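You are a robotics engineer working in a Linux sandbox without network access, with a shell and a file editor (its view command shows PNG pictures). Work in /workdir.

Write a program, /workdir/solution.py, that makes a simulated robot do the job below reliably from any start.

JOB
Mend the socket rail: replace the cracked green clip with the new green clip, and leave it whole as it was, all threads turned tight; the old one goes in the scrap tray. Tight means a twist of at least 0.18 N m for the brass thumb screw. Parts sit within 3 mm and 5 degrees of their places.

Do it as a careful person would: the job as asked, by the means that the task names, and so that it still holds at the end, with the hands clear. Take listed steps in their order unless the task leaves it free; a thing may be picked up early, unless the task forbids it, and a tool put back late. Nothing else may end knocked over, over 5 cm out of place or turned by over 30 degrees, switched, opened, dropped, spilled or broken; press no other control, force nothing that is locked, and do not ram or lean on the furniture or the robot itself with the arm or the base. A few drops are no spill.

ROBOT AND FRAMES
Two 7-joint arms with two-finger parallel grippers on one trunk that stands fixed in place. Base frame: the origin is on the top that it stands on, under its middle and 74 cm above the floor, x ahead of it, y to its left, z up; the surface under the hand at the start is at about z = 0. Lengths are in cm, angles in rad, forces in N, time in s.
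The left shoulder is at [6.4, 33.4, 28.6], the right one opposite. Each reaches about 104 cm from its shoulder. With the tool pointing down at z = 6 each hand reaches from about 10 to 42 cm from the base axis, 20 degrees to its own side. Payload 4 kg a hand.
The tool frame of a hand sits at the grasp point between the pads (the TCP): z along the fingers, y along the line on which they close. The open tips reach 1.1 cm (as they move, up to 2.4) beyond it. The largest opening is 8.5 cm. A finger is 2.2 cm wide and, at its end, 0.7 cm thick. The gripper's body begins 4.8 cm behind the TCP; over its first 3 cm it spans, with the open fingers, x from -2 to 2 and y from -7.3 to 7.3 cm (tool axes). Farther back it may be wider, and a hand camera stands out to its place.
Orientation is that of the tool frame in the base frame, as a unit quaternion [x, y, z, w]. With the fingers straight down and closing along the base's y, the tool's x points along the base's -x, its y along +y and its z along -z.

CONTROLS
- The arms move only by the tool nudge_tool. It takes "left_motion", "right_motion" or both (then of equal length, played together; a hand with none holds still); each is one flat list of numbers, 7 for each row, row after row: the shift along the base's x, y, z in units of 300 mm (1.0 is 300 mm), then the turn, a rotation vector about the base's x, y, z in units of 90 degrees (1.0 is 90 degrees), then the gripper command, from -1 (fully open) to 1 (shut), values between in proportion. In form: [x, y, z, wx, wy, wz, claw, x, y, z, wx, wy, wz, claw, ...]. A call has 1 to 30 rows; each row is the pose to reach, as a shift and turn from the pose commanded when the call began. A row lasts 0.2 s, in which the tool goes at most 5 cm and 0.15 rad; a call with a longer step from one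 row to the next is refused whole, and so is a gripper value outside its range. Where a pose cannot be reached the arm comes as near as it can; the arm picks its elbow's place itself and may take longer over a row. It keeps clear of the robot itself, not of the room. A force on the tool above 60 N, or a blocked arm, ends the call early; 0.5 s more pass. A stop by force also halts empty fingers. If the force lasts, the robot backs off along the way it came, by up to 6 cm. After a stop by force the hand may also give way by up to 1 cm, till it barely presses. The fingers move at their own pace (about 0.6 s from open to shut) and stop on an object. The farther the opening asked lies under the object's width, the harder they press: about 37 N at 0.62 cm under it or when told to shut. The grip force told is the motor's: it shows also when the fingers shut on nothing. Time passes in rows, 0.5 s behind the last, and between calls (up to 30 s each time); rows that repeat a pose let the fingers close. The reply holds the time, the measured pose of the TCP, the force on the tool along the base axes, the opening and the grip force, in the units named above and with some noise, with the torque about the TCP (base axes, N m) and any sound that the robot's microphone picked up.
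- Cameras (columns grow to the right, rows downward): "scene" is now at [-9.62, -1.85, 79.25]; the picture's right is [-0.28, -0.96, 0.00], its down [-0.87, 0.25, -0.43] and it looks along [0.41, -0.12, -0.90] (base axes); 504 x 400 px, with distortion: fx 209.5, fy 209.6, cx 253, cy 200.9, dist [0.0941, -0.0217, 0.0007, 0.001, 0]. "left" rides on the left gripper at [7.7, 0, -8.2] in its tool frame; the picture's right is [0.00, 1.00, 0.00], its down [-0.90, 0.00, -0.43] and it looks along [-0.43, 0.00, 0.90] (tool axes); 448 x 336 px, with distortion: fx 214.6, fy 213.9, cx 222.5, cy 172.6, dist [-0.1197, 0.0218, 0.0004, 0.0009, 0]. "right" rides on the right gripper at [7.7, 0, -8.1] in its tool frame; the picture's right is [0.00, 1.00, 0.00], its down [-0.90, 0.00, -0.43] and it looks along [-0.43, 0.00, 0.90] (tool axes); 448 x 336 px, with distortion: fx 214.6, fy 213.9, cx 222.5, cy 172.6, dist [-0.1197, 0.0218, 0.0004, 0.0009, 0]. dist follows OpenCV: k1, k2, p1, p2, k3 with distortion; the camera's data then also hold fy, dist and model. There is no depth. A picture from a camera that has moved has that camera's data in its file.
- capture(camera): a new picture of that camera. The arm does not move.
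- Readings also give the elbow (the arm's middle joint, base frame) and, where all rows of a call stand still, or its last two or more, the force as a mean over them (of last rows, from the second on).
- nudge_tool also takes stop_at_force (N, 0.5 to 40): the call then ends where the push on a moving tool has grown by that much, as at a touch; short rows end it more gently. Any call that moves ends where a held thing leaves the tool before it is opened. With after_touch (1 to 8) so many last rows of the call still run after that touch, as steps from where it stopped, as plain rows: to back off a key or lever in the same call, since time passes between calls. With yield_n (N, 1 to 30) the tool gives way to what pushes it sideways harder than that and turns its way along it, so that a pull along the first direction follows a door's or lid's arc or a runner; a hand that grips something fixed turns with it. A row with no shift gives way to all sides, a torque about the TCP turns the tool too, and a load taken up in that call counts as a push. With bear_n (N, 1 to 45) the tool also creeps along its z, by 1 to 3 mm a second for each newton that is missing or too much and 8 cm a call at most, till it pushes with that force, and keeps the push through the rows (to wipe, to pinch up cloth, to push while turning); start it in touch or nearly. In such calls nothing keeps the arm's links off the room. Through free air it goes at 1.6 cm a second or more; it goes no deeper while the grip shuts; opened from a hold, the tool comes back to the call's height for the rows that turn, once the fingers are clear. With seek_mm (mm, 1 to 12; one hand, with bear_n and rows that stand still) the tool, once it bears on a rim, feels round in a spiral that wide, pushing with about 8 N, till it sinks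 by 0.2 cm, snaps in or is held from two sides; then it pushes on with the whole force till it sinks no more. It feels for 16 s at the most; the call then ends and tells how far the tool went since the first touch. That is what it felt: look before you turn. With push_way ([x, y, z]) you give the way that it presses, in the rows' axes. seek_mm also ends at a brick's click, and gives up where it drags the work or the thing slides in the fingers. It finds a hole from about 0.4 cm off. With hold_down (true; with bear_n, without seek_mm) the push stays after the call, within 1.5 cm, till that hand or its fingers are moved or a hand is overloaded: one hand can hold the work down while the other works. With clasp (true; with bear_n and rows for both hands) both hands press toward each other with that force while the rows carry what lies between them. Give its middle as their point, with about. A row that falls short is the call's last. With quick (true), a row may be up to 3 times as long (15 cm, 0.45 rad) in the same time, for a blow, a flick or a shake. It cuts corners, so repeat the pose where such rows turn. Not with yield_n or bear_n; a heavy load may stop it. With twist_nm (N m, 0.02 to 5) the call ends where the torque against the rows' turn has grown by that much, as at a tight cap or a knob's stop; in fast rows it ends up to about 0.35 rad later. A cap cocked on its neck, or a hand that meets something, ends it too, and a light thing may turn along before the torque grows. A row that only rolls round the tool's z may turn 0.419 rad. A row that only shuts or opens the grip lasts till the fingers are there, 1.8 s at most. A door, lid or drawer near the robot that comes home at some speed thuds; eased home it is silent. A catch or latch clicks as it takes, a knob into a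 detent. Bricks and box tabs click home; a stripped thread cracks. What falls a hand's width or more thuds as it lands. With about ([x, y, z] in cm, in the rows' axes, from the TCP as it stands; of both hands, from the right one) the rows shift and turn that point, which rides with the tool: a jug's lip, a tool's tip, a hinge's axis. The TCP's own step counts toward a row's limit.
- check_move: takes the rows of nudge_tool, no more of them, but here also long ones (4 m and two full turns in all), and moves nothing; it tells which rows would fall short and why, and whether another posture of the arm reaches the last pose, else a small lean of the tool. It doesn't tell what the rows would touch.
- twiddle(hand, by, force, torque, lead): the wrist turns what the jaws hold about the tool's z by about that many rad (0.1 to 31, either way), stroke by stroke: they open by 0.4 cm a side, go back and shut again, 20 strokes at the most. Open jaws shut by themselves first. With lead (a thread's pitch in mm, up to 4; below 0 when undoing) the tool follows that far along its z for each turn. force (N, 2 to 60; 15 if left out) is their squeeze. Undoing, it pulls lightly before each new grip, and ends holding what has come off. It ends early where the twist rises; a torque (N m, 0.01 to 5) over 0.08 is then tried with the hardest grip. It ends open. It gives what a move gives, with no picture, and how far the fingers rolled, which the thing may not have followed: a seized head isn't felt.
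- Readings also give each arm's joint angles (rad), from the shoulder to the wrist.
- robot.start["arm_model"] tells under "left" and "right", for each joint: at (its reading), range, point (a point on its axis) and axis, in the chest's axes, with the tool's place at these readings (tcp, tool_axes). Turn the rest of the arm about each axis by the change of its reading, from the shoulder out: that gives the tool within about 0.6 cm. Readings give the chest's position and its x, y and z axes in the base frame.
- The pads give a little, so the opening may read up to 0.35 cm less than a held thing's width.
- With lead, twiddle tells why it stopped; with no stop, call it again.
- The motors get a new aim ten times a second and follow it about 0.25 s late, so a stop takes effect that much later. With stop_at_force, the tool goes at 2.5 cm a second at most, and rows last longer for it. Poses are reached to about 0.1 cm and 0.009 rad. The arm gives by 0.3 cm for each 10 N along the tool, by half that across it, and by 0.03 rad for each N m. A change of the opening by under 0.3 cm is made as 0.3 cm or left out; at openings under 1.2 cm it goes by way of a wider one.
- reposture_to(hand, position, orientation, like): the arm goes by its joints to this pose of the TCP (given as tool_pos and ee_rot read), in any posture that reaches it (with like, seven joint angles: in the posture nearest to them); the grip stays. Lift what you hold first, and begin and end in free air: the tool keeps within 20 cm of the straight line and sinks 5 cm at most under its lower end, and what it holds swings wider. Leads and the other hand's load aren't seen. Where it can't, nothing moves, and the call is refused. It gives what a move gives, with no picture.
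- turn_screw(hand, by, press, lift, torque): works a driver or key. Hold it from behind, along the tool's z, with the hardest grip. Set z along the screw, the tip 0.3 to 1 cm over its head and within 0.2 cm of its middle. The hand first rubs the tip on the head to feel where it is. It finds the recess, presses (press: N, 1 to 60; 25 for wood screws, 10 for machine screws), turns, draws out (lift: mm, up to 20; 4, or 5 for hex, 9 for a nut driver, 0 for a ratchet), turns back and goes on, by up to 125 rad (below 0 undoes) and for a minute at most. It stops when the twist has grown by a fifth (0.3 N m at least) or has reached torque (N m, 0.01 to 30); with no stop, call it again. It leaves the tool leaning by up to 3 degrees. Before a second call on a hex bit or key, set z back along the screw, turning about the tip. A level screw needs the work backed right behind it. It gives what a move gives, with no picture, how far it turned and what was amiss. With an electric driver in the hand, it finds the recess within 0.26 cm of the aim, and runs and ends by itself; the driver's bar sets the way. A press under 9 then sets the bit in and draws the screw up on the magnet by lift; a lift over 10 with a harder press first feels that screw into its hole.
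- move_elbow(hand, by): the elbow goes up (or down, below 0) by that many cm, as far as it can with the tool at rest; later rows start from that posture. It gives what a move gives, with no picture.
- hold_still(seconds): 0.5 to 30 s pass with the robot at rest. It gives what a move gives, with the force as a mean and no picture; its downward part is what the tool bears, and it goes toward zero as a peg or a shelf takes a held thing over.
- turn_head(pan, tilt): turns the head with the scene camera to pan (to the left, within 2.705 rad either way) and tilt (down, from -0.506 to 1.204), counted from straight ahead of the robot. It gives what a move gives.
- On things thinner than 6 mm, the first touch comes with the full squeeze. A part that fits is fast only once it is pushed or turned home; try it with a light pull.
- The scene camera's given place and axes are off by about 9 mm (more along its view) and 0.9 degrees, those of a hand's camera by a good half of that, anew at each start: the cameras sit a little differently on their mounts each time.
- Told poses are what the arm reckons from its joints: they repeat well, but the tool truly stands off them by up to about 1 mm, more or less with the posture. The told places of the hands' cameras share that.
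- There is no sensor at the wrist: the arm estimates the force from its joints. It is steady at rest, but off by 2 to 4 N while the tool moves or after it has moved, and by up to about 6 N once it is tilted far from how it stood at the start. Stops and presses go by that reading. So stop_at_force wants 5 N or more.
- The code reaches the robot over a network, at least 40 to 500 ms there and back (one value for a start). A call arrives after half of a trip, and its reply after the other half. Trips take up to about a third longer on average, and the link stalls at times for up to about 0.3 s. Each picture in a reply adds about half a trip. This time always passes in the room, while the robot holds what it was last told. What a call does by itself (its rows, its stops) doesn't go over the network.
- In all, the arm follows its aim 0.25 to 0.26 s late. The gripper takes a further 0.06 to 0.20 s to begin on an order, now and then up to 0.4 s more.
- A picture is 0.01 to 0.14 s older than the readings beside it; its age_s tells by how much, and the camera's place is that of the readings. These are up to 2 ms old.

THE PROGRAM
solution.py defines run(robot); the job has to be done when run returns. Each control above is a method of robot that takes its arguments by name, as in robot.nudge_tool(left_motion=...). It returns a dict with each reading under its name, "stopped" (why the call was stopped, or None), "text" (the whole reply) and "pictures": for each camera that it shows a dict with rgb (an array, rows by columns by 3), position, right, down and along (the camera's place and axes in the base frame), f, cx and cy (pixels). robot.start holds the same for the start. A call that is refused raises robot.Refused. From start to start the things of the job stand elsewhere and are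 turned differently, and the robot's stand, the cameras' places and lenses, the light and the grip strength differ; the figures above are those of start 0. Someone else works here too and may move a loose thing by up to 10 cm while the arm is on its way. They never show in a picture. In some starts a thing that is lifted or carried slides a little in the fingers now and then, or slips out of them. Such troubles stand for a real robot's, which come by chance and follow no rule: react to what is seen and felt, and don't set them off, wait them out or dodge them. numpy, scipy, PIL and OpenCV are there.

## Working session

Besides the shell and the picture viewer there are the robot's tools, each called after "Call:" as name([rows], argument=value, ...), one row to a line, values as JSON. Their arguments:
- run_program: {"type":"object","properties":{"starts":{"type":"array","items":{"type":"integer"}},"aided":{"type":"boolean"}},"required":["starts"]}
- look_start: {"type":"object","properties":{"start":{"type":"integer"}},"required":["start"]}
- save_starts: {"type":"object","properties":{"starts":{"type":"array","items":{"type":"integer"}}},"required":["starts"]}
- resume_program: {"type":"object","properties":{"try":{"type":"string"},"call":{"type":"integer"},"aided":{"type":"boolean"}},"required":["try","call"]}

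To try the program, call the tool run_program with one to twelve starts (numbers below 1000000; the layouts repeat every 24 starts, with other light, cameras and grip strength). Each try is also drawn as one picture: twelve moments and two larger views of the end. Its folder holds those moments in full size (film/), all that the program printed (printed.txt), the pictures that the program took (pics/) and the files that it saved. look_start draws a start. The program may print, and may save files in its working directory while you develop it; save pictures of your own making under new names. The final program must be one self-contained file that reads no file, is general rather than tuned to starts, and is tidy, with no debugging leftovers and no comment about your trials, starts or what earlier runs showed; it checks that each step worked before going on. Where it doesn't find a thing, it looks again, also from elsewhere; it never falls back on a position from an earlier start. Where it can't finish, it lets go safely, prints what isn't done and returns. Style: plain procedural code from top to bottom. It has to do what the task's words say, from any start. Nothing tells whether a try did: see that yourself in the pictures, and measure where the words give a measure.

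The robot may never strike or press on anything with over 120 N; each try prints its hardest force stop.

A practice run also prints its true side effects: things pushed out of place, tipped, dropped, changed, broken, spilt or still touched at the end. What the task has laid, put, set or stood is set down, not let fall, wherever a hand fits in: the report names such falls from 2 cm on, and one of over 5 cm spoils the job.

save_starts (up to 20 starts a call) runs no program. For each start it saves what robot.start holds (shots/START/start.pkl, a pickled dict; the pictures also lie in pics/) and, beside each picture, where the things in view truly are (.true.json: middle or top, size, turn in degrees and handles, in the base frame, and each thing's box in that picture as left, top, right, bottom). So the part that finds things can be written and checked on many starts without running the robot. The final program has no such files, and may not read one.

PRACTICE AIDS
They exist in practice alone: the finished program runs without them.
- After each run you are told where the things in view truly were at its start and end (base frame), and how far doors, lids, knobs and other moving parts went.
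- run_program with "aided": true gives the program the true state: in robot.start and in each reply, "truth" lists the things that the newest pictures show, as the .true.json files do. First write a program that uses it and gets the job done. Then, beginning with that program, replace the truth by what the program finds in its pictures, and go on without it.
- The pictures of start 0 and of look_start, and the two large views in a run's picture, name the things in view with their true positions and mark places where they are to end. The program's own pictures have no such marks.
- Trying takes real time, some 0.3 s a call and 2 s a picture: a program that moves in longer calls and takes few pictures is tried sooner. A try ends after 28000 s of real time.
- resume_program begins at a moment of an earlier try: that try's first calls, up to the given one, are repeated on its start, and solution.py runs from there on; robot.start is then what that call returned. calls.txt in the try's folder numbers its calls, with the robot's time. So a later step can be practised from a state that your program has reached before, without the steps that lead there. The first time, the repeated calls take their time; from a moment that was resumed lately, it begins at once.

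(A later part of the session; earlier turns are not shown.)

```bash
cd /workdir; cat src/e_job.py src/z_dev.py; cat mk.sh
```

```text
# ---------------------------------------------------------------- the steps of the job

def find_board(w, view):
    guess = spot(w, view, 'board', pose(30, 0, 0, -np.pi / 2), 65)
    board, support = (None, 0) if guess is None else fit(w, view, 'board', guess, 1.0)
    if support < 0.6:
        return False
    lane = grid(np.arange(3, 17, 0.5), (-1, 0, 1), [BOARD_TOP + 1])
    boards = board @ pose(yaw=np.array([0, np.pi]))
    bare = sample(tint(view, 'wood'), project(view, apply(boards, lane))).mean(1)
    note(w, 'board', boards[bare.argmax()])
    for name, along in [*SEATS.items(), ('hole', HOLE)]:
        note(w, name, on_rail(w, along), 'board')
    for clip, colour in zip(SEATS, SOCKETS):
        note(w, colour + ' socket', where(w, clip) @ pose(z=CLIP_TOP), clip)
    note(w, 'screw', on_rail(w, HOLE) @ pose(z=-HANGS['stop']), 'stop')
    return True


def survey(w):
    """Find everything, first roughly from the head and then closely, and calibrate the cameras."""
    open_views = {hand: [new_view(w, hand, w.told['pictures'][hand])] for hand in HANDS}
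    for hand in HANDS:
        glide(w, hand, pose(z=max(34 - where(w, hand)[2, 3], 0)) @ where(w, hand), 3)
    pan, tilt = w.told['head pan, tilt']
    for turn in (0, 0.4, -0.4, 0.9, -0.9):
        if turn:
            w.told = w.robot.turn_head(pan=pan + turn, tilt=tilt)
        view = capture(w, 'scene')
        if ('board' in w.on or find_board(w, view)) and see(w, view, 'leaflet', 50):
            break
    else:
        raise RuntimeError('the board or the leaflet beside it is nowhere to be seen')
    for name in ('tray', 'new'):
        see(w, view, name, 70)

    # There is a wall behind the leaflet; whichever way it runs, all that is known so far is on this side of it.
    angles = yaw_of(where(w, 'leaflet')) + np.pi / 2 + np.linspace(-0.5, 0.5, 7)
    w.wall_normals = np.c_[np.cos(angles), np.sin(angles)]
    robot = TRUNK + arm_solids(w, 'left') + arm_solids(w, 'right')
    w.wall_offsets = np.vstack([corners(w, name)[:, :2] @ w.wall_normals.T for name in w.on]
                               + [solid.corners[:, :2] @ w.wall_normals.T + solid.skin for solid in robot]).max(0) + 2

    rough = where(w, 'board')
    for hand in sorted(HANDS, key=lambda hand: -norm(rough[:2, 3] - SHOULDER[hand][:2])):
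        for skip in (0, 5, 10, 15):
            visit(w, rough[:2, 3], 20, [hand], skip)
            open_views[hand].append(capture(w, hand))
            if calibrate(w, hand, open_views[hand]):
                break
        else:
            raise RuntimeError(f'the {hand} camera does not make out its fingers')
    search(w, 'board')
    correction = where(w, 'board') @ inv(rough)
    if near(where(w, 'board'), rough, 5, 0.1):
        w.trim['scene'] = inv(view.eye) @ correction @ view.eye
        for name in {'leaflet', 'tray', 'new'} & set(w.on):
            note(w, name, correction @ where(w, name))
    for name in ('tray', 'new'):
        search(w, name)


def fetch_new_clip(w):
    """Stand the new clip beside the rail's open end, where it can be given the socket and be put on the rail."""
    places, distance = free_places(w, 'new', on_rail(w, ENTRY)[:3, 3])
    extra = distance / 6 + norm(places[:, :3, 3] - where(w, 'new')[:3, 3], axis=1) / 15
    for name, up in (('new', pose()), ('green socket', pose(z=CLIP_TOP))):
        costs = effort(w, name, np.r_[[on_rail(w, ENTRY)], places] @ up)
        extra = extra + (costs[..., :1] + costs[..., 1:]).min((0, 1))
    carry(w, 'new', 'table', lambda: places, extra)


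def wind_wrist(w, hand, angle):
    """Roll the upright tool until the wrist stands at that angle from the middle of its range."""
    tool, by = where(w, hand), angle - WRIST_SENSE[hand] * w.told[hand + '_joint angles'][6]
    follow(w, hand, pose(*tool[:3, 3], yaw_of(tool) - np.linspace(0, by, int(abs(by) / 0.12) + 2)) @ DOWN)
    raise_elbow(w, hand)


def twiddle(w, hand, by, **limit):
    """Turn the screw between the fingers by an angle, or until a stop. Gives how far it went, and what stopped it."""
    way, turned = float(np.sign(by)), 0
    for _ in range(12):
        if w.told[hand + '_grip_force'] < 5:
            wind_wrist(w, hand, -1.5 * way)
        w.told = w.robot.twiddle(hand=hand, by=way * min(abs(by) - turned, 12), lead=way, force=25, **limit)
        w.jaws[hand] = max(w.told[hand + '_gripper_width'] - SQUEEZE * (w.told[hand + '_grip_force'] > 5), 0)
        if w.jaws[hand] == 0:
            raise RuntimeError('the thumb screw has got out of the fingers')
        turned += abs(w.told['fingers rolled'])
        if w.told['stopped'] or turned > abs(by) - 0.5:
            break
    return turned, w.told['stopped'] or ''


def unscrew(w, grip):
    """Turn the screw out of its thread. It is free, and stays held, once a light pull leaves the board behind."""
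    hand = grip.hand
    for by in (THREAD + 2, 8, 8, 8):
        if 'come off' in twiddle(w, hand, -2)[1] or 'come off' in twiddle(w, hand, -by, torque=TIGHT / 2)[1]:
            return
        start = where(w, hand)
        set_jaws(w, hand, grip.width - SQUEEZE)
        glide(w, hand, pose(z=0.55) @ start, 0.1)
        if holding(w, grip) and w.told[hand + '_ft_force'][2] > -4.7:
            return
        glide(w, hand, start, 0.1)
    raise RuntimeError('the thumb screw does not come out')


def screw_in(w, hand):
    """Start the screw and turn it in. True if it ran the length of its thread and then stands firm against a twist."""
    follow(w, hand, where(w, hand) @ pose(z=0.15, yaw=np.linspace(0.1, 1, 10)))
    total, _ = twiddle(w, hand, 2)
    for _ in range(4):
        turned, reason = twiddle(w, hand, max(1.4 * THREAD - total, 1), torque=TIGHT)
        total += turned
        if 'torque' not in reason:
            break
        if turned < 0.3:
            return total > 0.75 * THREAD
    return False


def take_screw(w, along):
    grip = take(w, 'screw', lambda: [on_rail(w, along)])
    if grip is None:
        raise RuntimeError('the thumb screw is out of reach')
    return grip


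def push_screw(w, hand, along):
    """Slide the end stop along the rail by the held screw, whose tip hangs just over the board, and lower the tip."""
    tool = where(w, hand)
    target = pose(*on_rail(w, along)[:2, 3], tool[2, 3], yaw_of(tool)) @ DOWN
    if not glide(w, hand, target, 0.4, stop_at_force=12):
        target = where(w, hand)
    glide(w, hand, pose(z=-0.4) @ target, 0.1)


def leave_screw(w, grip, depth=0.0):
    """Let go of the screw, which stands in the end stop, and unwind the wrist."""
    along = along_rail(w, grip.hand)
    note(w, 'stop', on_rail(w, along - HOLE + SEATS['stop']))
    note(w, 'screw', on_rail(w, along) @ pose(z=-depth), 'stop')
    withdraw(w, grip.hand, grip.width)
    wind_wrist(w, grip.hand, 0)


def undo_screw(w):
    """Undo the screw and, without taking it out of the end stop, draw the stop off the rail by it."""
    for _ in range(3):
        grip = take_screw(w, HOLE + 3)
        unscrew(w, grip)
        if engaged(w, 'stop'):
            note(w, 'board', pose(*(where(w, 'screw') - where(w, 'hole'))[:2, 3]) @ where(w, 'board'))
        push_screw(w, grip.hand, HOLE + 3)
        leave_screw(w, grip)
        see(w, search(w, 'board'), 'stop', 6)
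        if along_rail(w, 'stop') > ENTRY:
            return
    raise RuntimeError('the end stop does not come off the rail')


def set_stop_aside(w):
    places, distance = free_places(w, 'stop', on_rail(w, 17)[:3, 3])
    crowding = np.maximum(11 - norm(places[:, :3, 3] - where(w, 'new')[:3, 3], axis=1), 0)
    carry(w, 'stop', 'table', lambda: places, distance / 8 + crowding)


def slide_clips_off(w):
    slide(w, 'blue', 18.3)
    slide(w, 'orange', 14.3)
    slide(w, 'cracked', ENTRY)


def move_socket(w):
    carry(w, 'green socket', 'new', lambda: [where(w, 'new') @ pose(z=CLIP_TOP)])


def scrap_old_clip(w):
    carry(w, 'cracked', 'tray', lambda: where(w, 'tray') @ pose(z=TOPS['tray'], yaw=np.arange(12) * np.pi / 6))


def slide_clips_on(w):
    carry(w, 'new', 'board', lambda: [on_rail(w, ENTRY)])
    for name, seat in (('new', 'cracked'), ('orange', 'orange'), ('blue', 'blue')):
        slide(w, name, SEATS[seat])


def refit_stop(w):
    """Stand the end stop behind the rail. If the screw leans in it, lifting the stop once more sets it upright."""
    for _ in range(3):
        hand = carry(w, 'stop', 'board', lambda: [on_rail(w, 12.6)])
        if look(w, hand, 'screw') and norm(w.at['screw'][:2, 3] - (HOLE - SEATS['stop'], 0)) < 0.35:
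            return


def tighten_screw(w):
    """Push the end stop home by its screw, and turn the screw into its hole until it is tight."""
    for _ in range(3):
        grip = take_screw(w, HOLE)
        glide(w, grip.hand, pose(z=0.3) @ where(w, grip.hand))
        push_screw(w, grip.hand, HOLE)
        if screw_in(w, grip.hand):
            leave_screw(w, grip, HANGS['stop'])
            return
        unscrew(w, grip)
        push_screw(w, grip.hand, HOLE + 5)
        leave_screw(w, grip)
    raise RuntimeError('the thumb screw does not take its thread')


def check_rail(w):
    seats = {'new': SEATS['cracked'], 'orange': SEATS['orange'], 'blue': SEATS['blue'], 'screw': HOLE}
    view = search(w, 'board')
    for name, along in seats.items():
        if not see(w, view, name):
            search(w, name)
        if norm((where(w, name) - on_rail(w, along))[:2, 3]) > 0.6:
            raise RuntimeError(f'the {TITLES[name]} is not in its place')


def clear_hands(w):
    for hand in HANDS:
        park(w, hand)


def let_go(w):
    """Set down whatever a hand still holds, right where it is, and lift the hand off it."""
    for hand in HANDS:
        if w.told[hand + '_grip_force'] > 8:
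            glide(w, hand, pose(z=2.2 - where(w, hand)[2, 3]) @ where(w, hand), 0.3, stop_at_force=7)
        if where(w, hand)[2, 3] < 9:
            withdraw(w, hand, w.told[hand + '_gripper_width'])


STEPS = [('find the things', survey), ('undo the thumb screw', undo_screw), ('set the end stop aside', set_stop_aside),
         ('slide the clips off', slide_clips_off), ('fetch the new clip', fetch_new_clip),
         ('move the socket to the new clip', move_socket), ('scrap the cracked clip', scrap_old_clip),
         ('slide the clips on', slide_clips_on), ('put the end stop back', refit_stop),
         ('tighten the thumb screw', tighten_screw), ('check the rail', check_rail),
         ('take the hands clear', clear_hands)]


def run(robot):
    w = SimpleNamespace(robot=robot, told=robot.start, on={}, at={}, jaws=dict.fromkeys(HANDS, WIDE_OPEN),
                        parked=dict.fromkeys(HANDS, False), trim=dict.fromkeys(HANDS + ('scene',), np.eye(4)))
    for number, (_, step) in enumerate(STEPS):
        try:
            step(w)
        except (RuntimeError, robot.Refused) as trouble:
            print(f'Stopped because {trouble}. Not done:', '; '.join(title for title, _ in STEPS[number:]))
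            let_go(w)
            return
    print('The socket rail is mended.')


# ================= DEV HOOKS (logging only) =================
import pickle, os, sys, traceback, time
_LOG = open('log.txt', 'w', buffering=1); _N = [0]; _T = {}; _W = [None]
_TN = {'board': 'socket rail board', 'cracked': 'cracked green clip', 'new': 'green clip', 'stop': 'end stop', 'screw': 'brass thumb screw',
       **{c: c + ' clip' for c in ('red', 'white', 'yellow', 'orange', 'blue')}, **{c + ' socket': c + '-banded socket' for c in SOCKETS}}
def _log(*a):
    print('%6.1f' % (_W[0].told['t'] if _W[0] else 0), *a, file=_LOG)
def _r(v, n=2):
    return np.round(np.asarray(v, float), n).tolist()
def _err(w, name):
    if name not in w.on: return ''
    P = where(w, name); rel = inv(where(w, 'board')) @ P if 'board' in w.on and name != 'board' else P
    s = 'at %s y%.1f' % (_r(rel[:3, 3]), np.degrees(yaw_of(rel))) + (' lean%.0f' % np.degrees(lean_of(P)) if lean_of(P) > .01 else '')
    t = _T.get(_TN.get(name))
    if t:
        c = corners(w, name); m = P[:3, 3] + P[:3, 2] * max(x.corners[:, 2].max() for x in SHAPES[name]) / 2
        s += ' ERR %s dz %.2f dyaw %.1f tilt %s' % (_r(m[:2] - t['centre'][:2]), c[:, 2].min() - t['foot_top_z'][0], (np.degrees(yaw_of(P)) - t['yaw'] + 90) % 180 - 90, t['tilt'])
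    return s
def _swing(told, h):
    T = where(SimpleNamespace(told=told), h); a = T[:3, 3] - WRIST * T[:3, 2] - SHOULDER[h]; a /= norm(a)
    e = np.array(told[h + '_elbow']) - SHOULDER[h]; s = np.cross([0, 0, 1], a); s /= norm(s)
    return np.degrees(np.arctan2(e @ s, e @ np.cross(a, s)))
class _Spy:
    def __init__(s, r): s.r = r; s.start = r.start; s.Refused = r.Refused; s.n = 0
    def __getattr__(s, k):
        def call(**a):
            out = getattr(s.r, k)(**a); s.n += 1
            if k == 'capture':
                t = out.get('truth') or []
                _T.clear(); _T.update({x['name']: x for x in (t.get('things', t) if isinstance(t, dict) else t)})
                s.pic = out['pictures'][a['camera']]
                return out
            h = a.get('hand') or ('left' if 'left_motion' in a else 'right')
            extra = [x for x in out['text'].split('\n') if not x.startswith(('left_', 'right_', 't:', 'chest', 'head', 'truth', 'left joints allow', 'right joints allow'))]
            who = [f.name for f in traceback.extract_stack()[-7:-1] if f.name not in ('follow', 'wrapped', 'glide')][-2:]
            if h + '_tool_pos' in out:
                print('%6.1f' % out['t'], '   #%d' % s.n, k[:5], h[0], '/'.join(who), _r(out[h + '_tool_pos']), 'f', _r(out[h + '_ft_force'], 1), 'w', out[h + '_gripper_width'], out[h + '_grip_force'],
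                  'sw%.0f' % _swing(out, h), 'q7 %.2f' % out[h + '_joint angles'][6], ('STOP ' + out['stopped']) if out['stopped'] else '', ('!! ' + str(extra)) if extra else '', file=_LOG)
            return out
        return call
def _wrap(name, before=None, after=None):
    f = globals().get(name)
    if f is None: return
    def wrapped(w, *a, **k):
        _W[0] = w
        if before: before(w, *a, **k)
        r = f(w, *a, **k)
        if after: after(r, w, *a, **k)
        return r
    globals()[name] = wrapped
def _state(w):
    d = {k: v for k, v in vars(w).items() if k != 'robot'}; d['told'] = {k: v for k, v in w.told.items() if k != 'pictures'}
    return d
def _cap(r, w, camera):
    _N[0] += 1; os.makedirs('v', exist_ok=True)
    pickle.dump(dict(w=_state(w), pic=dict(w.robot.pic), camera=camera, truth=dict(_T), call=w.robot.n), open('v/%03d.pkl' % _N[0], 'wb'))
_wrap('capture', None, _cap)
def _extra(r, w, hand, opening):
    if w.told[hand + '_grip_force'] > 8: capture(w, hand); _log('  inhand v%d' % _N[0])
_wrap('set_jaws', None, _extra)
_SUP = []
_wrap('fit', None, lambda r, w, *a, **k: _SUP.append(round(float(r[1]), 2)))
_wrap('see', lambda *a, **k: _SUP.clear(), lambda r, w, view, name, *a, **k: _log('  see v%d' % _N[0], view.camera[0], name, 'ok' if r else 'MISS', _SUP, _err(w, name)))
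_wrap('calibrate', None, lambda r, w, hand, *a: _log('calibrate', hand, r, _r(w.trim[hand][:3, 3]), _r(np.degrees(Rotation.from_matrix(w.trim[hand][:3, :3]).as_rotvec()))))
_wrap('route', None, lambda r, w, hand, *a: r is None and _log('NOROUTE', hand))
_wrap('follow', None, lambda r, w, hand, tools, *a, **k: (not r or apart(where(w, hand), tools[-1])[0] > .15) and _log('SHORT' if not r else 'off', _r(apart(where(w, hand), tools[-1]), 3)))
_wrap('approach', None, lambda r, w, name, *a, **k: _log('approach', name, r and (r.hand, round(np.degrees(yaw_of(r.grasp))), round(np.degrees(np.arcsin(r.grasp[2, 0]))))))
_wrap('holding', None, lambda r, w, grip: r or _log('NOTHELD', grip.name, w.told[grip.hand + '_gripper_width']))
for _n in ('search', 'carry', 'slide'):
    _wrap(_n, lambda w, name, *a, _n=_n, **k: _log(_n.upper(), name))
def _step(title, f):
    def g(w):
        _W[0] = w; _log('STEP', title, 'call', w.robot.n); pickle.dump(_state(w), open('state%d.pkl' % w.robot.n, 'wb')); f(w)
    return title, g
STEPS = [_step(*s) for s in STEPS]
_run = run
def run(robot):
    try:
        if robot.start['t'] > 1:
            import glob
            for f in sorted(glob.glob('/workdir/runs/*/state*.pkl'))[::-1]:
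                d = pickle.load(open(f, 'rb'))
                if abs(d['told']['t'] - robot.start['t']) < 8 and all(norm(np.subtract(d['told'][h + '_tool_pos'], robot.start[h + '_tool_pos'])) < .3 for h in HANDS): break
            else: print('no state'); return
            title = [l for l in open(os.path.dirname(f) + '/log.txt') if 'STEP' in l and l.split()[-1] == f.split('state')[-1][:-4]][0]
            k = [t in title for t, _ in STEPS].index(True); d.pop('told')
            STEPS[:k] = [('load', lambda w: vars(w).update(d))]
        _run(_Spy(robot))
    except Exception: print(traceback.format_exc()[-900:])
cat src/[a-z]_*.py > solution.py; [ -n "$1" ] && echo "$1" >> solution.py; python -m py_compile solution.py
```

```bash
cd /workdir; cat dev/ed.py; cat tw.sh sw.sh fk.sh; ls runs | tail -30; grep -c NOTHELD runs/027_*/log.txt; sed -n '/STEP move the socket/,$p' runs/027_start240/log.txt | grep -v '#' | head -60
```

```text
def sub(f,*pairs):
    f='/workdir/src/'+[n for n in __import__('os').listdir('/workdir/src') if n.startswith(f)][0];s=open(f).read()
    for a,b in zip(pairs[::2],pairs[1::2]):
        assert s.count(a)==1,(s.count(a),a);s=s.replace(a,b)
    open(f,'w').write(s)
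def redef(f,name,text):
    import re
    f='/workdir/src/'+[n for n in __import__('os').listdir('/workdir/src') if n.startswith(f)][0];s=open(f).read()
    m=re.search(r'^def '+name+r'\(.*?(?=\n\n\n|\Z)',s,re.S|re.M);assert m,name
    rest=s[m.end():]
    s=s[:m.start()]+text.strip('\n')+(rest or '\n') if text else s[:m.start()-3]+(rest or '\n');open(f,'w').write(s)
# compact twiddle history
for d in "$@"; do echo -n "$d: "; grep 'twidd\|unscrew \[\|STEP tighten' runs/${d/_/_start}/log.txt | python -c "
import sys,re
for l in sys.stdin:
    if 'STEP' in l: print('||',end=' ');continue
    m=re.search(r'rolled: ([-\d.]+)',l)
    if m: print('%.1f'%float(m[1])+('OFF' if 'come off' in l else 'T' if 'rose to' in l else 'HARD' if 'too hard' in l else '?' if 'STOP' in l else ''),end=' ')
    else: print('pull(%s)'%re.search(r'f \[.*?, .*?, (.*?)\]',l)[1],end=' ')
print()"; done
for r in "$@"; do echo -n "${r:5}: "; grep 'twidd' $r/log.txt | python -c "
import sys,re
print(*[re.search(r'twidd (.)',l)[1]+re.search(r'sw(\S+)',l)[1]+'/'+re.search(r'q7 (\S+)',l)[1][:-1] for l in sys.stdin][:18])"; done
export OMP_NUM_THREADS=1 OPENBLAS_NUM_THREADS=1; python dev/fake.py $(seq 0 11) > /tmp/f1.txt 2>&1 & python dev/fake.py $(seq 12 23) > /tmp/f2.txt 2>&1; wait; cat /tmp/f1.txt /tmp/f2.txt | sed 's/Not done.*//; s/The socket rail is mended.//' | paste - - | cut -c1-300
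020_start11
021_start11
022_start11
023_start11
024_start100
024_start101
024_start102
024_start103
024_start107
024_start110
024_start113
024_start114
024_start115
024_start117
024_start118
024_start119
025_start11
026_start119
027_start240
027_start241
027_start242
027_start243
027_start248
027_start249
027_start250
027_start252
027_start253
027_start255
027_start256
027_start260
runs/027_start240/log.txt:0
runs/027_start241/log.txt:4
runs/027_start242/log.txt:4
runs/027_start243/log.txt:4
runs/027_start248/log.txt:4
runs/027_start249/log.txt:1
runs/027_start250/log.txt:4
runs/027_start252/log.txt:4
runs/027_start253/log.txt:4
runs/027_start255/log.txt:4
runs/027_start256/log.txt:4
runs/027_start260/log.txt:4
 395.9 STEP move the socket to the new clip call 135
 395.9 CARRY green socket
 400.1   see v32 l board ok [1.0] at [19.72, -17.82, 0.0] y-71.7 ERR [0.02, -0.22] dz 0.00 dyaw 0.3 tilt 0
 400.1   see v32 l cracked ok [0.71, 0.73, 0.82] at [13.17, 0.09, 2.2] y3.5 ERR [1.25, -3.29] dz 0.00 dyaw 3.8 tilt 0
 400.1 approach green socket None
 400.1 approach green socket None
```

```bash
cd /workdir; bash sw.sh runs/027_*; grep -h "SHORT" runs/027_*/log.txt | wc -l; python dev/dist.py 027 | tail -20
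```

```text
027_start240: 027_start241: 027_start242: 027_start243: 027_start248: 027_start249: 027_start250: 027_start252: 027_start253: 027_start255: 027_start256: 027_start260: 1
027_start240
027_start241
   slide new v35 [-0.1 -0.1  1.2  0. ]->[-0.1 -0.1  1.6  0. ]
027_start242
027_start243
027_start248
027_start249
027_start250
027_start252
027_start253
027_start255
027_start256
027_start260Traceback (most recent call last):
  File "<string>", line 3, in <module>
    print(*[re.search(r'twidd (.)',l)[1]+re.search(r'sw(\S+)',l)[1]+'/'+re.search(r'q7 (\S+)',l)[1][:-1] for l in sys.stdin][:18])
            ~~~~~~~~~~~~~~~~~~~~~~~~~^^^
TypeError: 'NoneType' object is not subscriptable
Traceback (most recent call last):
  File "<string>", line 3, in <module>
    print(*[re.search(r'twidd (.)',l)[1]+re.search(r'sw(\S+)',l)[1]+'/'+re.search(r'q7 (\S+)',l)[1][:-1] for l in sys.stdin][:18])
            ~~~~~~~~~~~~~~~~~~~~~~~~~^^^
TypeError: 'NoneType' object is not subscriptable
Traceback (most recent call last):
  File "<string>", line 3, in <module>
    print(*[re.search(r'twidd (.)',l)[1]+re.search(r'sw(\S+)',l)[1]+'/'+re.search(r'q7 (\S+)',l)[1][:-1] for l in sys.stdin][:18])
            ~~~~~~~~~~~~~~~~~~~~~~~~~^^^
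TypeError: 'NoneType' object is not subscriptable
Traceback (most recent call last):
  File "<string>", line 3, in <module>
    print(*[re.search(r'twidd (.)',l)[1]+re.search(r'sw(\S+)',l)[1]+'/'+re.search(r'q7 (\S+)',l)[1][:-1] for l in sys.stdin][:18])
            ~~~~~~~~~~~~~~~~~~~~~~~~~^^^
TypeError: 'NoneType' object is not subscriptable
Traceback (most recent call last):
  File "<string>", line 3, in <module>
    print(*[re.search(r'twidd (.)',l)[1]+re.search(r'sw(\S+)',l)[1]+'/'+re.search(r'q7 (\S+)',l)[1][:-1] for l in sys.stdin][:18])
            ~~~~~~~~~~~~~~~~~~~~~~~~~^^^
TypeError: 'NoneType' object is not subscriptable
Traceback (most recent call last):
  File "<string>", line 3, in <module>
    print(*[re.search(r'twidd (.)',l)[1]+re.search(r'sw(\S+)',l)[1]+'/'+re.search(r'q7 (\S+)',l)[1][:-1] for l in sys.stdin][:18])
            ~~~~~~~~~~~~~~~~~~~~~~~~~^^^
TypeError: 'NoneType' object is not subscriptable
Traceback (most recent call last):
  File "<string>", line 3, in <module>
    print(*[re.search(r'twidd (.)',l)[1]+re.search(r'sw(\S+)',l)[1]+'/'+re.search(r'q7 (\S+)',l)[1][:-1] for l in sys.stdin][:18])
            ~~~~~~~~~~~~~~~~~~~~~~~~~^^^
TypeError: 'NoneType' object is not subscriptable
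Traceback (most recent call last):
  File "<string>", line 3, in <module>
    print(*[re.search(r'twidd (.)',l)[1]+re.search(r'sw(\S+)',l)[1]+'/'+re.search(r'q7 (\S+)',l)[1][:-1] for l in sys.stdin][:18])
            ~~~~~~~~~~~~~~~~~~~~~~~~~^^^
TypeError: 'NoneType' object is not subscriptable
Traceback (most recent call last):
  File "<string>", line 3, in <module>
    print(*[re.search(r'twidd (.)',l)[1]+re.search(r'sw(\S+)',l)[1]+'/'+re.search(r'q7 (\S+)',l)[1][:-1] for l in sys.stdin][:18])
            ~~~~~~~~~~~~~~~~~~~~~~~~~^^^
TypeError: 'NoneType' object is not subscriptable
Traceback (most recent call last):
  File "<string>", line 3, in <module>
    print(*[re.search(r'twidd (.)',l)[1]+re.search(r'sw(\S+)',l)[1]+'/'+re.search(r'q7 (\S+)',l)[1][:-1] for l in sys.stdin][:18])
            ~~~~~~~~~~~~~~~~~~~~~~~~~^^^
TypeError: 'NoneType' object is not subscriptable
Traceback (most recent call last):
  File "<string>", line 3, in <module>
    print(*[re.search(r'twidd (.)',l)[1]+re.search(r'sw(\S+)',l)[1]+'/'+re.search(r'q7 (\S+)',l)[1][:-1] for l in sys.stdin][:18])
            ~~~~~~~~~~~~~~~~~~~~~~~~~^^^
TypeError: 'NoneType' object is not subscriptable
Traceback (most recent call last):
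  File "<string>", line 3, in <module>
    print(*[re.search(r'twidd (.)',l)[1]+re.search(r'sw(\S+)',l)[1]+'/'+re.search(r'q7 (\S+)',l)[1][:-1] for l in sys.stdin][:18])
            ~~~~~~~~~~~~~~~~~~~~~~~~~^^^
TypeError: 'NoneType' object is not subscriptable
```

```bash
cd /workdir; sed -i "s/grep 'twidd' /grep '#[0-9]* twidd' /" sw.sh; sed -i "s/grep 'twidd\\\\|/grep '#[0-9]* twidd\\\\|/" tw.sh; bash sw.sh runs/027_*; bash tw.sh 027_240 027_241 027_242 027_243 027_248 027_249 027_250 027_252 027_253 027_255 027_256 027_260; sed -n '/STEP move the socket/,$p' runs/027_start249/log.txt | grep -v '#' | head -30; sed -n '/STEP move the socket/,$p' runs/027_start241/log.txt | head -30; cat dev/show.py
```

```text
027_start240: l-32/-1.6 l-10/-1.3 l-2/-1.1 l-34/-2.8
027_start241: r-16/1.0 r-16/1.1 r-16/1.1 r-41/2.8
027_start242: r-22/1.0 r-18/1.1 r-17/1.1 r-42/2.9
027_start243: l-20/-1.5 l-13/-1.2 l-12/-1.1 l-7/-0.5
027_start248: r-6/1.8 r-12/1.0 r-17/1.0 r-8/0.0
027_start249: r-6/2.3 r-10/1.0 r-15/1.0 r-6/-0.0
027_start250: r-20/1.3 r-17/1.1 r-16/1.1 r-42/2.9
027_start252: r-21/2.4 r-13/1.3 r-13/1.1 r-47/2.9
027_start253: l-2/-1.6 l-7/-0.8 l-8/-1.0 l-37/-2.9
027_start255: l-6/0.9 l-11/-0.9 l-8/-1.1 l-29/-2.8
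027_start256: l-5/-0.1 l-11/-0.8 l-11/-1.0 l-12/-1.2
027_start260: r-15/1.2 r-14/1.1 r-14/1.1 r-45/2.9
027_240: -2.0 -12.0 -12.0 -7.9OFF 
027_241: -2.0 -12.0 -12.0 -8.0OFF 
027_242: -2.0 -12.0 -12.0 -8.0OFF 
027_243: -2.0 -12.0 -12.0 -8.0T pull(-0.6) 
027_248: -2.0 -12.0 -12.0 -7.6T pull(0.0) 
027_249: -2.0 -12.0 -12.0 -7.5T pull(0.1) 
027_250: -2.0 -12.0 -12.0 -8.0OFF 
027_252: -2.0 -12.0 -12.0 -8.2OFF 
027_253: -2.0 -12.0 -12.0 -8.2OFF 
027_255: -2.0 -12.0 -12.0 -8.0OFF 
027_256: -2.0 -12.0 -12.0 -9.0 pull(-0.5) 
027_260: -2.0 -12.0 -12.0 -8.2OFF 
 394.1 STEP move the socket to the new clip call 132
 394.1 CARRY green socket
 398.2   see v32 l board ok [1.0] at [43.81, 33.95, 0.0] y-129.3 ERR [0.11, -0.05] dz 0.00 dyaw -0.3 tilt 0
 398.2   see v32 l cracked ok [0.81] at [9.3, -0.06, 2.2] y0.0 ERR [0.37, 0.29] dz 0.00 dyaw -0.2 tilt 0
 402.6 approach green socket ('left', 0, 0)
 404.6   inhand v33
 404.6 NOTHELD green socket 2.24
 407.8 SEARCH board
 413.1   see v34 l board ok [0.99] at [43.9, 34.11, 0.0] y-129.2 ERR [0.2, 0.11] dz 0.00 dyaw -0.2 tilt 0
 414.8   see v35 l board ok [0.99] at [43.92, 34.11, 0.0] y-129.2 ERR [0.22, 0.11] dz 0.00 dyaw -0.2 tilt 0
 414.8   see v35 l green socket ok [0.74] at [9.79, 0.09, 3.8] y9.5 ERR [0.2, 0.07] dz 0.00 dyaw 9.3 tilt 0
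 419.4   see v36 l board ok [0.99] at [43.78, 33.99, 0.0] y-129.1 ERR [0.08, -0.01] dz 0.00 dyaw -0.1 tilt 0
 419.4   see v36 l cracked ok [0.69, 0.26, 0.81] at [12.98, 0.17, 2.2] y4.7 ERR [-1.88, -2.59] dz 0.00 dyaw 4.6 tilt 0
 419.4 approach green socket None
 419.4 approach green socket None
 405.3 STEP move the socket to the new clip call 151
 405.3 CARRY green socket
 407.5    #152 nudge l approach/travel [38.48, -32.01, 13.4] f [2.0, -0.1, -2.7] w 4.72 0.0 sw-6 q7 -0.16  
 409.1    #153 nudge l travel/set_jaws [38.48, -32.01, 13.39] f [1.9, -0.2, -2.5] w 2.92 0.2 sw-6 q7 -0.16  
 409.1   see v37 l board ok [1.0] at [33.37, -25.63, 0.0] y-51.8 ERR [0.07, -0.03] dz 0.00 dyaw 0.2 tilt 0
 409.1   see v37 l cracked ok [0.76] at [9.47, -0.06, 2.2] y-1.1 ERR [-0.02, 0.2] dz 0.00 dyaw -0.9 tilt 0
 410.3    #155 nudge l take/approach [38.25, -31.86, 13.38] f [2.6, 0.6, -1.2] w 2.92 0.0 sw-6 q7 -0.15  
 413.7    #156 nudge l take/approach [39.0, -32.9, 7.48] f [1.4, 0.5, 1.0] w 2.92 0.1 sw-6 q7 -0.15  
 413.7 approach green socket ('left', 0, 11)
 415.4    #157 nudge l take/set_jaws [39.0, -32.91, 7.51] f [1.1, 0.2, 1.1] w 2.24 42.2 sw-6 q7 -0.15  
 415.4   inhand v38
 415.4 NOTHELD green socket 2.24
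 417.1    #159 nudge l withdraw/set_jaws [38.99, -32.91, 7.5] f [1.1, 0.3, 0.6] w 3.56 0.1 sw-6 q7 -0.15  
 418.7    #160 nudge l take/withdraw [38.25, -31.96, 13.36] f [1.4, -2.7, 0.5] w 3.56 0.0 sw-5 q7 -0.15  
 418.7 SEARCH board
 420.9    #161 nudge l visit/travel [30.94, -21.32, 21.37] f [2.4, -0.5, -1.1] w 3.56 0.1 sw-3 q7 -0.03  
 422.9    #162 nudge l travel/set_jaws [30.94, -21.32, 21.36] f [2.6, -0.5, -0.9] w 8.52 0.1 sw-3 q7 -0.03  
 422.9   see v39 l board ok [1.0] at [33.42, -25.52, 0.0] y-51.8 ERR [0.12, 0.08] dz 0.00 dyaw 0.2 tilt 0
 424.6    #164 nudge l visit/travel [31.17, -21.68, 19.49] f [2.4, 1.4, -1.8] w 8.52 0.1 sw-4 q7 -0.05  
 424.6   see v40 l board ok [1.0] at [33.37, -25.53, 0.0] y-51.8 ERR [0.07, 0.07] dz 0.00 dyaw 0.2 tilt 0
 424.6   see v40 l green socket MISS [0.5] at [9.47, -0.06, 3.8] y-1.1 ERR [-0.12, 0.2] dz 0.00 dyaw 0.1 tilt 0
 427.1    #166 nudge l travel/set_jaws [31.17, -21.69, 19.49] f [2.5, 1.3, -1.8] w 2.96 0.0 sw-4 q7 -0.05  
 429.3    #167 nudge l approach/travel [38.26, -31.8, 13.34] f [1.4, 0.7, 0.7] w 2.96 0.1 sw-5 q7 -0.14  
 429.3   see v41 l board ok [1.0] at [33.37, -25.58, 0.0] y-51.9 ERR [0.07, 0.02] dz 0.00 dyaw 0.1 tilt 0
 429.3   see v41 l cracked ok [0.81] at [9.52, 0.0, 2.2] y-0.6 ERR [0.05, 0.13] dz 0.00 dyaw -0.5 tilt 0
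 430.4    #169 nudge l take/approach [38.4, -31.88, 13.38] f [0.7, 0.7, -0.5] w 2.96 0.1 sw-6 q7 -0.15  
 433.8    #170 nudge l take/approach [39.06, -32.85, 7.44] f [0.0, -0.2, 0.2] w 2.96 0.1 sw-6 q7 -0.15  
 433.8 approach green socket ('left', 0, 11)
 435.4    #171 nudge l take/set_jaws [39.06, -32.85, 7.46] f [0.0, -0.2, 0.6] w 2.24 41.7 sw-6 q7 -0.15  
 435.4   inhand v42
# show.py run:n[:name] ...   picture with believed outlines (+ tint of name)
exec(open('/workdir/dev/env.py').read())
ims=[];sc=float(__import__('os').environ.get('SC',1))
for a in sys.argv[1:]:
    p=a.split(':')
    for n in p[1].split(','):
        w,v=load(p[0],n);name=p[2] if len(p)>2 else None
        items=[]
        if name and name in w.on:
            P=where(w,name);Q,s=fit(w,v,name,P);print(a,n,'support',round(s,2),six(inv(P)@Q));items=[apply(Q,outline(w,v,name,Q)[:,0])]
        ims.append(draw(v,items,sc,hidden(w,v,name) if name else None))
        if name: ims.append(cv2.resize(np.dstack([tint(v,COLOUR_OF[name])*255]*3).astype(np.uint8),None,fx=sc,fy=sc))
sheet(ims,min(len(ims),int(4/sc)))
```

```bash
cd /workdir; python dev/show.py 027_240:32:cracked; grep -h "cracked ok\|cracked MISS" runs/027_*/log.txt | cut -c1-150
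```

```text
027_240:32:cracked 32 support 0.72 [-0.04  0.07  0.    0.    0.   -0.72]
 345.2   see v25 l cracked ok [0.85] at [-4.82, -0.0, 2.2] y-0.0 ERR [0.06, -0.11] dz -0.00 dyaw 0.3 tilt 0
 363.3   see v27 l cracked ok [0.81] at [9.81, -0.01, 2.2] y-0.3 ERR [0.11, -0.12] dz 0.00 dyaw -0.0 tilt 0
 400.1   see v32 l cracked ok [0.71, 0.73, 0.82] at [13.17, 0.09, 2.2] y3.5 ERR [1.25, -3.29] dz 0.00 dyaw 3.8 tilt 0
 350.1   see v30 r cracked ok [0.86] at [-4.67, 0.01, 2.2] y-0.0 ERR [-0.0, 0.04] dz -0.00 dyaw -0.1 tilt 0
 367.7   see v32 r cracked ok [0.73, 0.47, 0.63] at [9.64, -0.07, 2.2] y-0.2 ERR [-0.01, 0.12] dz 0.00 dyaw -0.2 tilt 0
 409.1   see v37 l cracked ok [0.76] at [9.47, -0.06, 2.2] y-1.1 ERR [-0.02, 0.2] dz 0.00 dyaw -0.9 tilt 0
 429.3   see v41 l cracked ok [0.81] at [9.52, 0.0, 2.2] y-0.6 ERR [0.05, 0.13] dz 0.00 dyaw -0.5 tilt 0
 448.8   see v45 l cracked ok [0.79] at [9.5, 0.05, 2.2] y-1.1 ERR [-0.02, 0.16] dz 0.00 dyaw -0.9 tilt 0
 468.4   see v49 l cracked ok [0.81] at [9.49, 0.26, 2.2] y-1.5 ERR [-0.06, 0.19] dz 0.00 dyaw -1.3 tilt 0
 344.7   see v24 r cracked ok [0.8] at [-4.61, 0.01, 2.2] y-0.0 ERR [0.03, 0.01] dz 0.00 dyaw 0.2 tilt 0
 362.1   see v26 r cracked ok [0.9] at [9.54, -0.03, 2.2] y0.3 ERR [0.06, 0.01] dz 0.00 dyaw 0.5 tilt 0
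 364.4   see v27 r cracked ok [0.83] at [9.56, -0.02, 2.2] y0.4 ERR [0.08, 0.03] dz 0.00 dyaw 0.6 tilt 0
 375.2   see v29 r cracked ok [0.77, 0.43, 0.77, 0.48, 0.77] at [9.93, 0.17, 2.2] y0.3 ERR [0.09, -0.04] dz 0.00 dyaw 0.5 tilt 0
 425.3   see v34 l cracked ok [0.8] at [9.68, 0.14, 2.2] y-0.0 ERR [-0.13, 0.24] dz -0.00 dyaw 0.2 tilt 0
 445.1   see v38 l cracked ok [0.81] at [9.65, 0.25, 2.2] y-0.3 ERR [-0.09, 0.22] dz -0.00 dyaw 0.1 tilt 0
 464.7   see v42 l cracked ok [0.84] at [9.65, 0.38, 2.2] y0.5 ERR [-0.08, 0.22] dz -0.00 dyaw -0.3 tilt 0
 484.6   see v46 l cracked ok [0.84] at [9.64, 0.61, 2.2] y0.5 ERR [-0.15, 0.19] dz 0.00 dyaw -1.2 tilt 0
 351.2   see v27 l cracked ok [0.86] at [-4.71, -0.01, 2.2] y0.0 ERR [-0.05, 0.06] dz -0.00 dyaw -0.0 tilt 0
 368.6   see v29 l cracked ok [0.74, 0.48, 0.58, 0.28, 0.39] at [9.63, 0.16, 2.2] y-0.4 ERR [0.08, 0.18] dz 0.00 dyaw -0.4 tilt 0
 402.9   see v34 l cracked ok [0.75, 0.47, 0.75, 0.5, 0.73] at [9.61, 0.14, 2.2] y0.5 ERR [-0.03, 0.12] dz 0.00 dyaw 0.5 tilt 0
 423.0   see v38 l cracked ok [0.76, 0.51, 0.77, 0.52, 0.76] at [9.96, 0.13, 2.2] y0.7 ERR [-0.13, -0.08] dz 0.00 dyaw 0.7 tilt 0
 442.5   see v42 l cracked ok [0.74, 0.65, 0.76, 0.62, 0.75] at [9.73, 0.12, 2.2] y1.0 ERR [-0.06, 0.04] dz 0.00 dyaw 1.0 tilt 0
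 462.2   see v46 l cracked ok [0.79, 0.62, 0.78, 0.71, 0.77] at [9.68, 0.01, 2.2] y0.3 ERR [-0.03, 0.09] dz 0.00 dyaw 0.3 tilt 0
 386.9   see v25 r cracked ok [0.87] at [-4.68, -0.0, 2.2] y0.0 ERR [-0.05, 0.03] dz -0.00 dyaw -0.4 tilt 0
 405.4   see v27 r cracked ok [0.89] at [9.76, -0.12, 2.2] y0.2 ERR [-0.12, 0.07] dz 0.00 dyaw -0.2 tilt 0
 478.1   see v32 r cracked ok [0.84] at [8.83, -0.09, 2.2] y1.3 ERR [-0.08, -0.03] dz 0.00 dyaw 0.9 tilt 0
 480.2   see v33 r cracked ok [0.91] at [8.82, -0.09, 2.2] y0.8 ERR [-0.08, -0.02] dz 0.00 dyaw 0.4 tilt 0
 500.2   see v37 r cracked ok [0.89] at [9.83, -0.14, 2.2] y1.7 ERR [-0.02, -0.02] dz 0.00 dyaw 1.2 tilt 0
 502.4   see v38 r cracked ok [0.88] at [9.85, -0.15, 2.2] y1.0 ERR [-0.07, -0.04] dz 0.00 dyaw 0.5 tilt 0
 523.1   see v42 r cracked ok [0.9] at [9.85, -0.21, 2.2] y2.0 ERR [-0.09, -0.01] dz 0.00 dyaw 1.5 tilt 0
 543.6   see v46 r cracked ok [0.87] at [9.81, -0.33, 2.2] y2.5 ERR [-0.01, 0.05] dz 0.00 dyaw 2.1 tilt 0
 349.0   see v25 l cracked ok [0.75] at [-4.67, 0.04, 2.2] y0.0 ERR [-0.11, -0.06] dz -0.00 dyaw -0.3 tilt 0
 366.0   see v27 l cracked ok [0.82] at [9.69, -0.06, 2.2] y0.0 ERR [-0.02, 0.05] dz 0.00 dyaw -0.3 tilt 0
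 398.2   see v32 l cracked ok [0.81] at [9.3, -0.06, 2.2] y0.0 ERR [0.37, 0.29] dz 0.00 dyaw -0.2 tilt 0
 419.4   see v36 l cracked ok [0.69, 0.26, 0.81] at [12.98, 0.17, 2.2] y4.7 ERR [-1.88, -2.59] dz 0.00 dyaw 4.6 tilt 0
 387.6   see v24 l cracked ok [0.75] at [-4.62, -0.02, 2.2] y-0.0 ERR [0.08, -0.0] dz -0.00 dyaw 0.2 tilt 0
 408.1   see v26 l cracked ok [0.86] at [9.29, 0.03, 2.2] y-0.7 ERR [-0.17, 0.11] dz 0.00 dyaw -0.5 tilt 0
 410.7   see v27 l cracked ok [0.87] at [9.31, 0.01, 2.2] y0.1 ERR [-0.15, 0.1] dz 0.00 dyaw 0.3 tilt 0
 424.2   see v29 l cracked ok [0.86] at [9.79, 0.04, 2.2] y0.4 ERR [-0.13, 0.21] dz 0.00 dyaw 0.6 tilt 0
 484.2   see v34 r cracked ok [0.59] at [9.98, -0.15, 2.2] y-5.0 ERR [-0.27, 0.06] dz 0.00 dyaw -4.8 tilt 0
 516.1   see v38 r cracked ok [0.76, 0.54, 0.78, 0.55, 0.78] at [10.05, 0.06, 2.2] y0.1 ERR [0.05, -0.01] dz 0.00 dyaw 0.5 tilt 0
 541.1   see v42 r cracked ok [0.78, 0.69, 0.77, 0.54, 0.75] at [10.1, 0.12, 2.2] y0.6 ERR [0.09, 0.02] dz 0.00 dyaw 1.0 tilt 0
 566.0   see v46 r cracked ok [0.77, 0.55, 0.77, 0.56, 0.73] at [10.08, 0.15, 2.2] y-0.2 ERR [-0.01, 0.07] dz -0.00 dyaw 0.2 tilt 0
 379.1   see v24 l cracked ok [0.74] at [-4.71, 0.01, 2.2] y0.0 ERR [0.04, -0.11] dz -0.00 dyaw -0.5 tilt 0
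 397.9   see v26 l cracked ok [0.79, 0.53, 0.78, 0.48, 0.68] at [9.46, -0.17, 2.2] y0.2 ERR [-0.08, 0.23] dz 0.00 dyaw -0.4 tilt 0
 446.9   see v34 l cracked ok [0.69, 0.53, 0.69, 0.62, 0.75] at [9.42, -0.19, 2.2] y0.2 ERR [-0.01, 0.11] dz -0.00 dyaw -0.3 tilt 0
 450.0   see v35 l cracked ok [0.68, 0.45, 0.67, 0.52, 0.67] at [10.05, -0.28, 2.2] y-2.8 ERR [-0.06, -0.01] dz -0.00 dyaw -3.4 tilt 0
 462.2   see v36 l cracked ok [0.89] at [9.71, -0.17, 2.2] y-0.4 ERR [-0.12, -0.04] dz -0.00 dyaw -1.0 tilt 0
 485.1   see v40 l cracked ok [0.83] at [9.57, -0.28, 2.2] y-1.3 ERR [-0.17, -0.04] dz -0.00 dyaw -0.8 tilt 0
 508.1   see v44 l cracked ok [0.84] at [9.48, -0.4, 2.2] y-2.7 ERR [-0.21, 0.02] dz 0.00 dyaw -1.2 tilt 0
 530.8   see v48 l cracked ok [0.85] at [9.42, -0.43, 2.2] y-2.8 ERR [-0.18, -0.03] dz 0.00 dyaw -1.3 tilt 0
 380.9   see v24 r cracked ok [0.79] at [-4.67, 0.01, 2.2] y0.0 ERR [0.02, 0.08] dz -0.00 dyaw 0.2 tilt 0
 401.4   see v26 r cracked ok [0.8] at [9.66, -0.12, 2.2] y0.6 ERR [-0.02, 0.07] dz 0.00 dyaw -0.2 tilt 0
 433.7   see v31 r cracked ok [0.84] at [9.59, -0.12, 2.2] y0.7 ERR [0.01, 0.14] dz 0.00 dyaw -0.1 tilt 0
 458.9   see v35 r cracked ok [0.81] at [9.63, -0.1, 2.2] y1.5 ERR [0.02, 0.09] dz 0.00 dyaw 0.6 tilt 0
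 484.2   see v39 r cracked ok [0.81] at [9.9, -0.07, 2.2] y1.4 ERR [-0.12, -0.19] dz -0.00 dyaw 0.6 tilt 0
 509.3   see v43 r cracked ok [0.83] at [9.62, -0.07, 2.2] y1.0 ERR [0.03, 0.07] dz -0.00 dyaw 0.2 tilt 0
 360.7   see v26 r cracked ok [0.76] at [-4.67, 0.05, 2.2] y-0.0 ERR [0.04, 0.07] dz -0.00 dyaw -0.2 tilt 0
 377.8   see v28 r cracked ok [0.76, 0.42, 0.77, 0.46, 0.77] at [9.78, 0.05, 2.2] y1.3 ERR [0.01, -0.02] dz 0.00 dyaw 1.0 tilt 0
 401.7   see v33 r cracked ok [0.79, 0.52, 0.81, 0.52, 0.78] at [9.96, 0.05, 2.2] y0.6 ERR [-0.04, -0.2] dz 0.00 dyaw 0.3 tilt 0
 422.2   see v37 r cracked ok [0.77, 0.46, 0.82, 0.47, 0.79] at [9.64, 0.04, 2.2] y1.0 ERR [-0.01, 0.04] dz 0.00 dyaw 0.8 tilt 0
 442.4   see v41 r cracked ok [0.77, 0.5, 0.78, 0.46, 0.78] at [9.87, 0.05, 2.2] y-0.2 ERR [-0.01, -0.19] dz 0.00 dyaw -0.4 tilt 0
 462.4   see v45 r cracked ok [0.79, 0.65, 0.77, 0.65, 0.77] at [9.88, -0.06, 2.2] y-2.6 ERR [-0.06, -0.17] dz -0.00 dyaw -2.8 tilt 0
 392.1   see v25 l cracked ok [0.78] at [-4.67, 0.04, 2.2] y-0.0 ERR [0.04, 0.0] dz -0.00 dyaw 0.1 tilt 0
 411.8   see v27 l cracked ok [0.84] at [9.67, 0.06, 2.2] y1.0 ERR [-0.05, -0.01] dz 0.00 dyaw 1.0 tilt 0
 443.1   see v32 l cracked ok [0.83] at [9.79, 0.07, 2.2] y1.4 ERR [-0.1, -0.16] dz 0.00 dyaw 1.5 tilt 0
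 468.4   see v36 l cracked ok [0.87] at [9.59, 0.05, 2.2] y0.3 ERR [-0.04, 0.02] dz 0.00 dyaw 0.4 tilt 0
 491.3   see v40 l cracked ok [0.79, 0.46, 0.79, 0.5, 0.79] at [9.67, 0.1, 2.2] y1.2 ERR [-0.05, -0.07] dz 0.00 dyaw 1.2 tilt 0
 514.6   see v44 l cracked ok [0.85] at [9.59, 0.1, 2.2] y-0.1 ERR [0.02, 0.01] dz 0.00 dyaw 0.0 tilt 0
 364.3   see v24 l cracked ok [0.7] at [-4.68, -0.01, 2.2] y0.0 ERR [0.03, 0.02] dz 0.00 dyaw 0.4 tilt 0
 381.9   see v26 l cracked ok [0.79, 0.59, 0.78] at [9.43, 0.09, 2.2] y0.1 ERR [-0.17, 0.15] dz 0.00 dyaw -0.5 tilt 0
 429.3   see v31 l cracked ok [0.85] at [9.7, 0.13, 2.2] y0.4 ERR [-0.0, -0.02] dz -0.00 dyaw -0.1 tilt 0
 450.2   see v35 l cracked ok [0.78, 0.41, 0.87] at [9.66, 0.2, 2.2] y0.9 ERR [-0.02, 0.17] dz -0.00 dyaw 0.4 tilt 0
 470.7   see v39 l cracked ok [0.86] at [9.63, 0.09, 2.2] y0.7 ERR [0.01, 0.12] dz -0.00 dyaw 1.2 tilt 0
 491.4   see v43 l cracked ok [0.84] at [9.58, 0.07, 2.2] y0.6 ERR [0.07, 0.14] dz -0.00 dyaw 1.1 tilt 0
```

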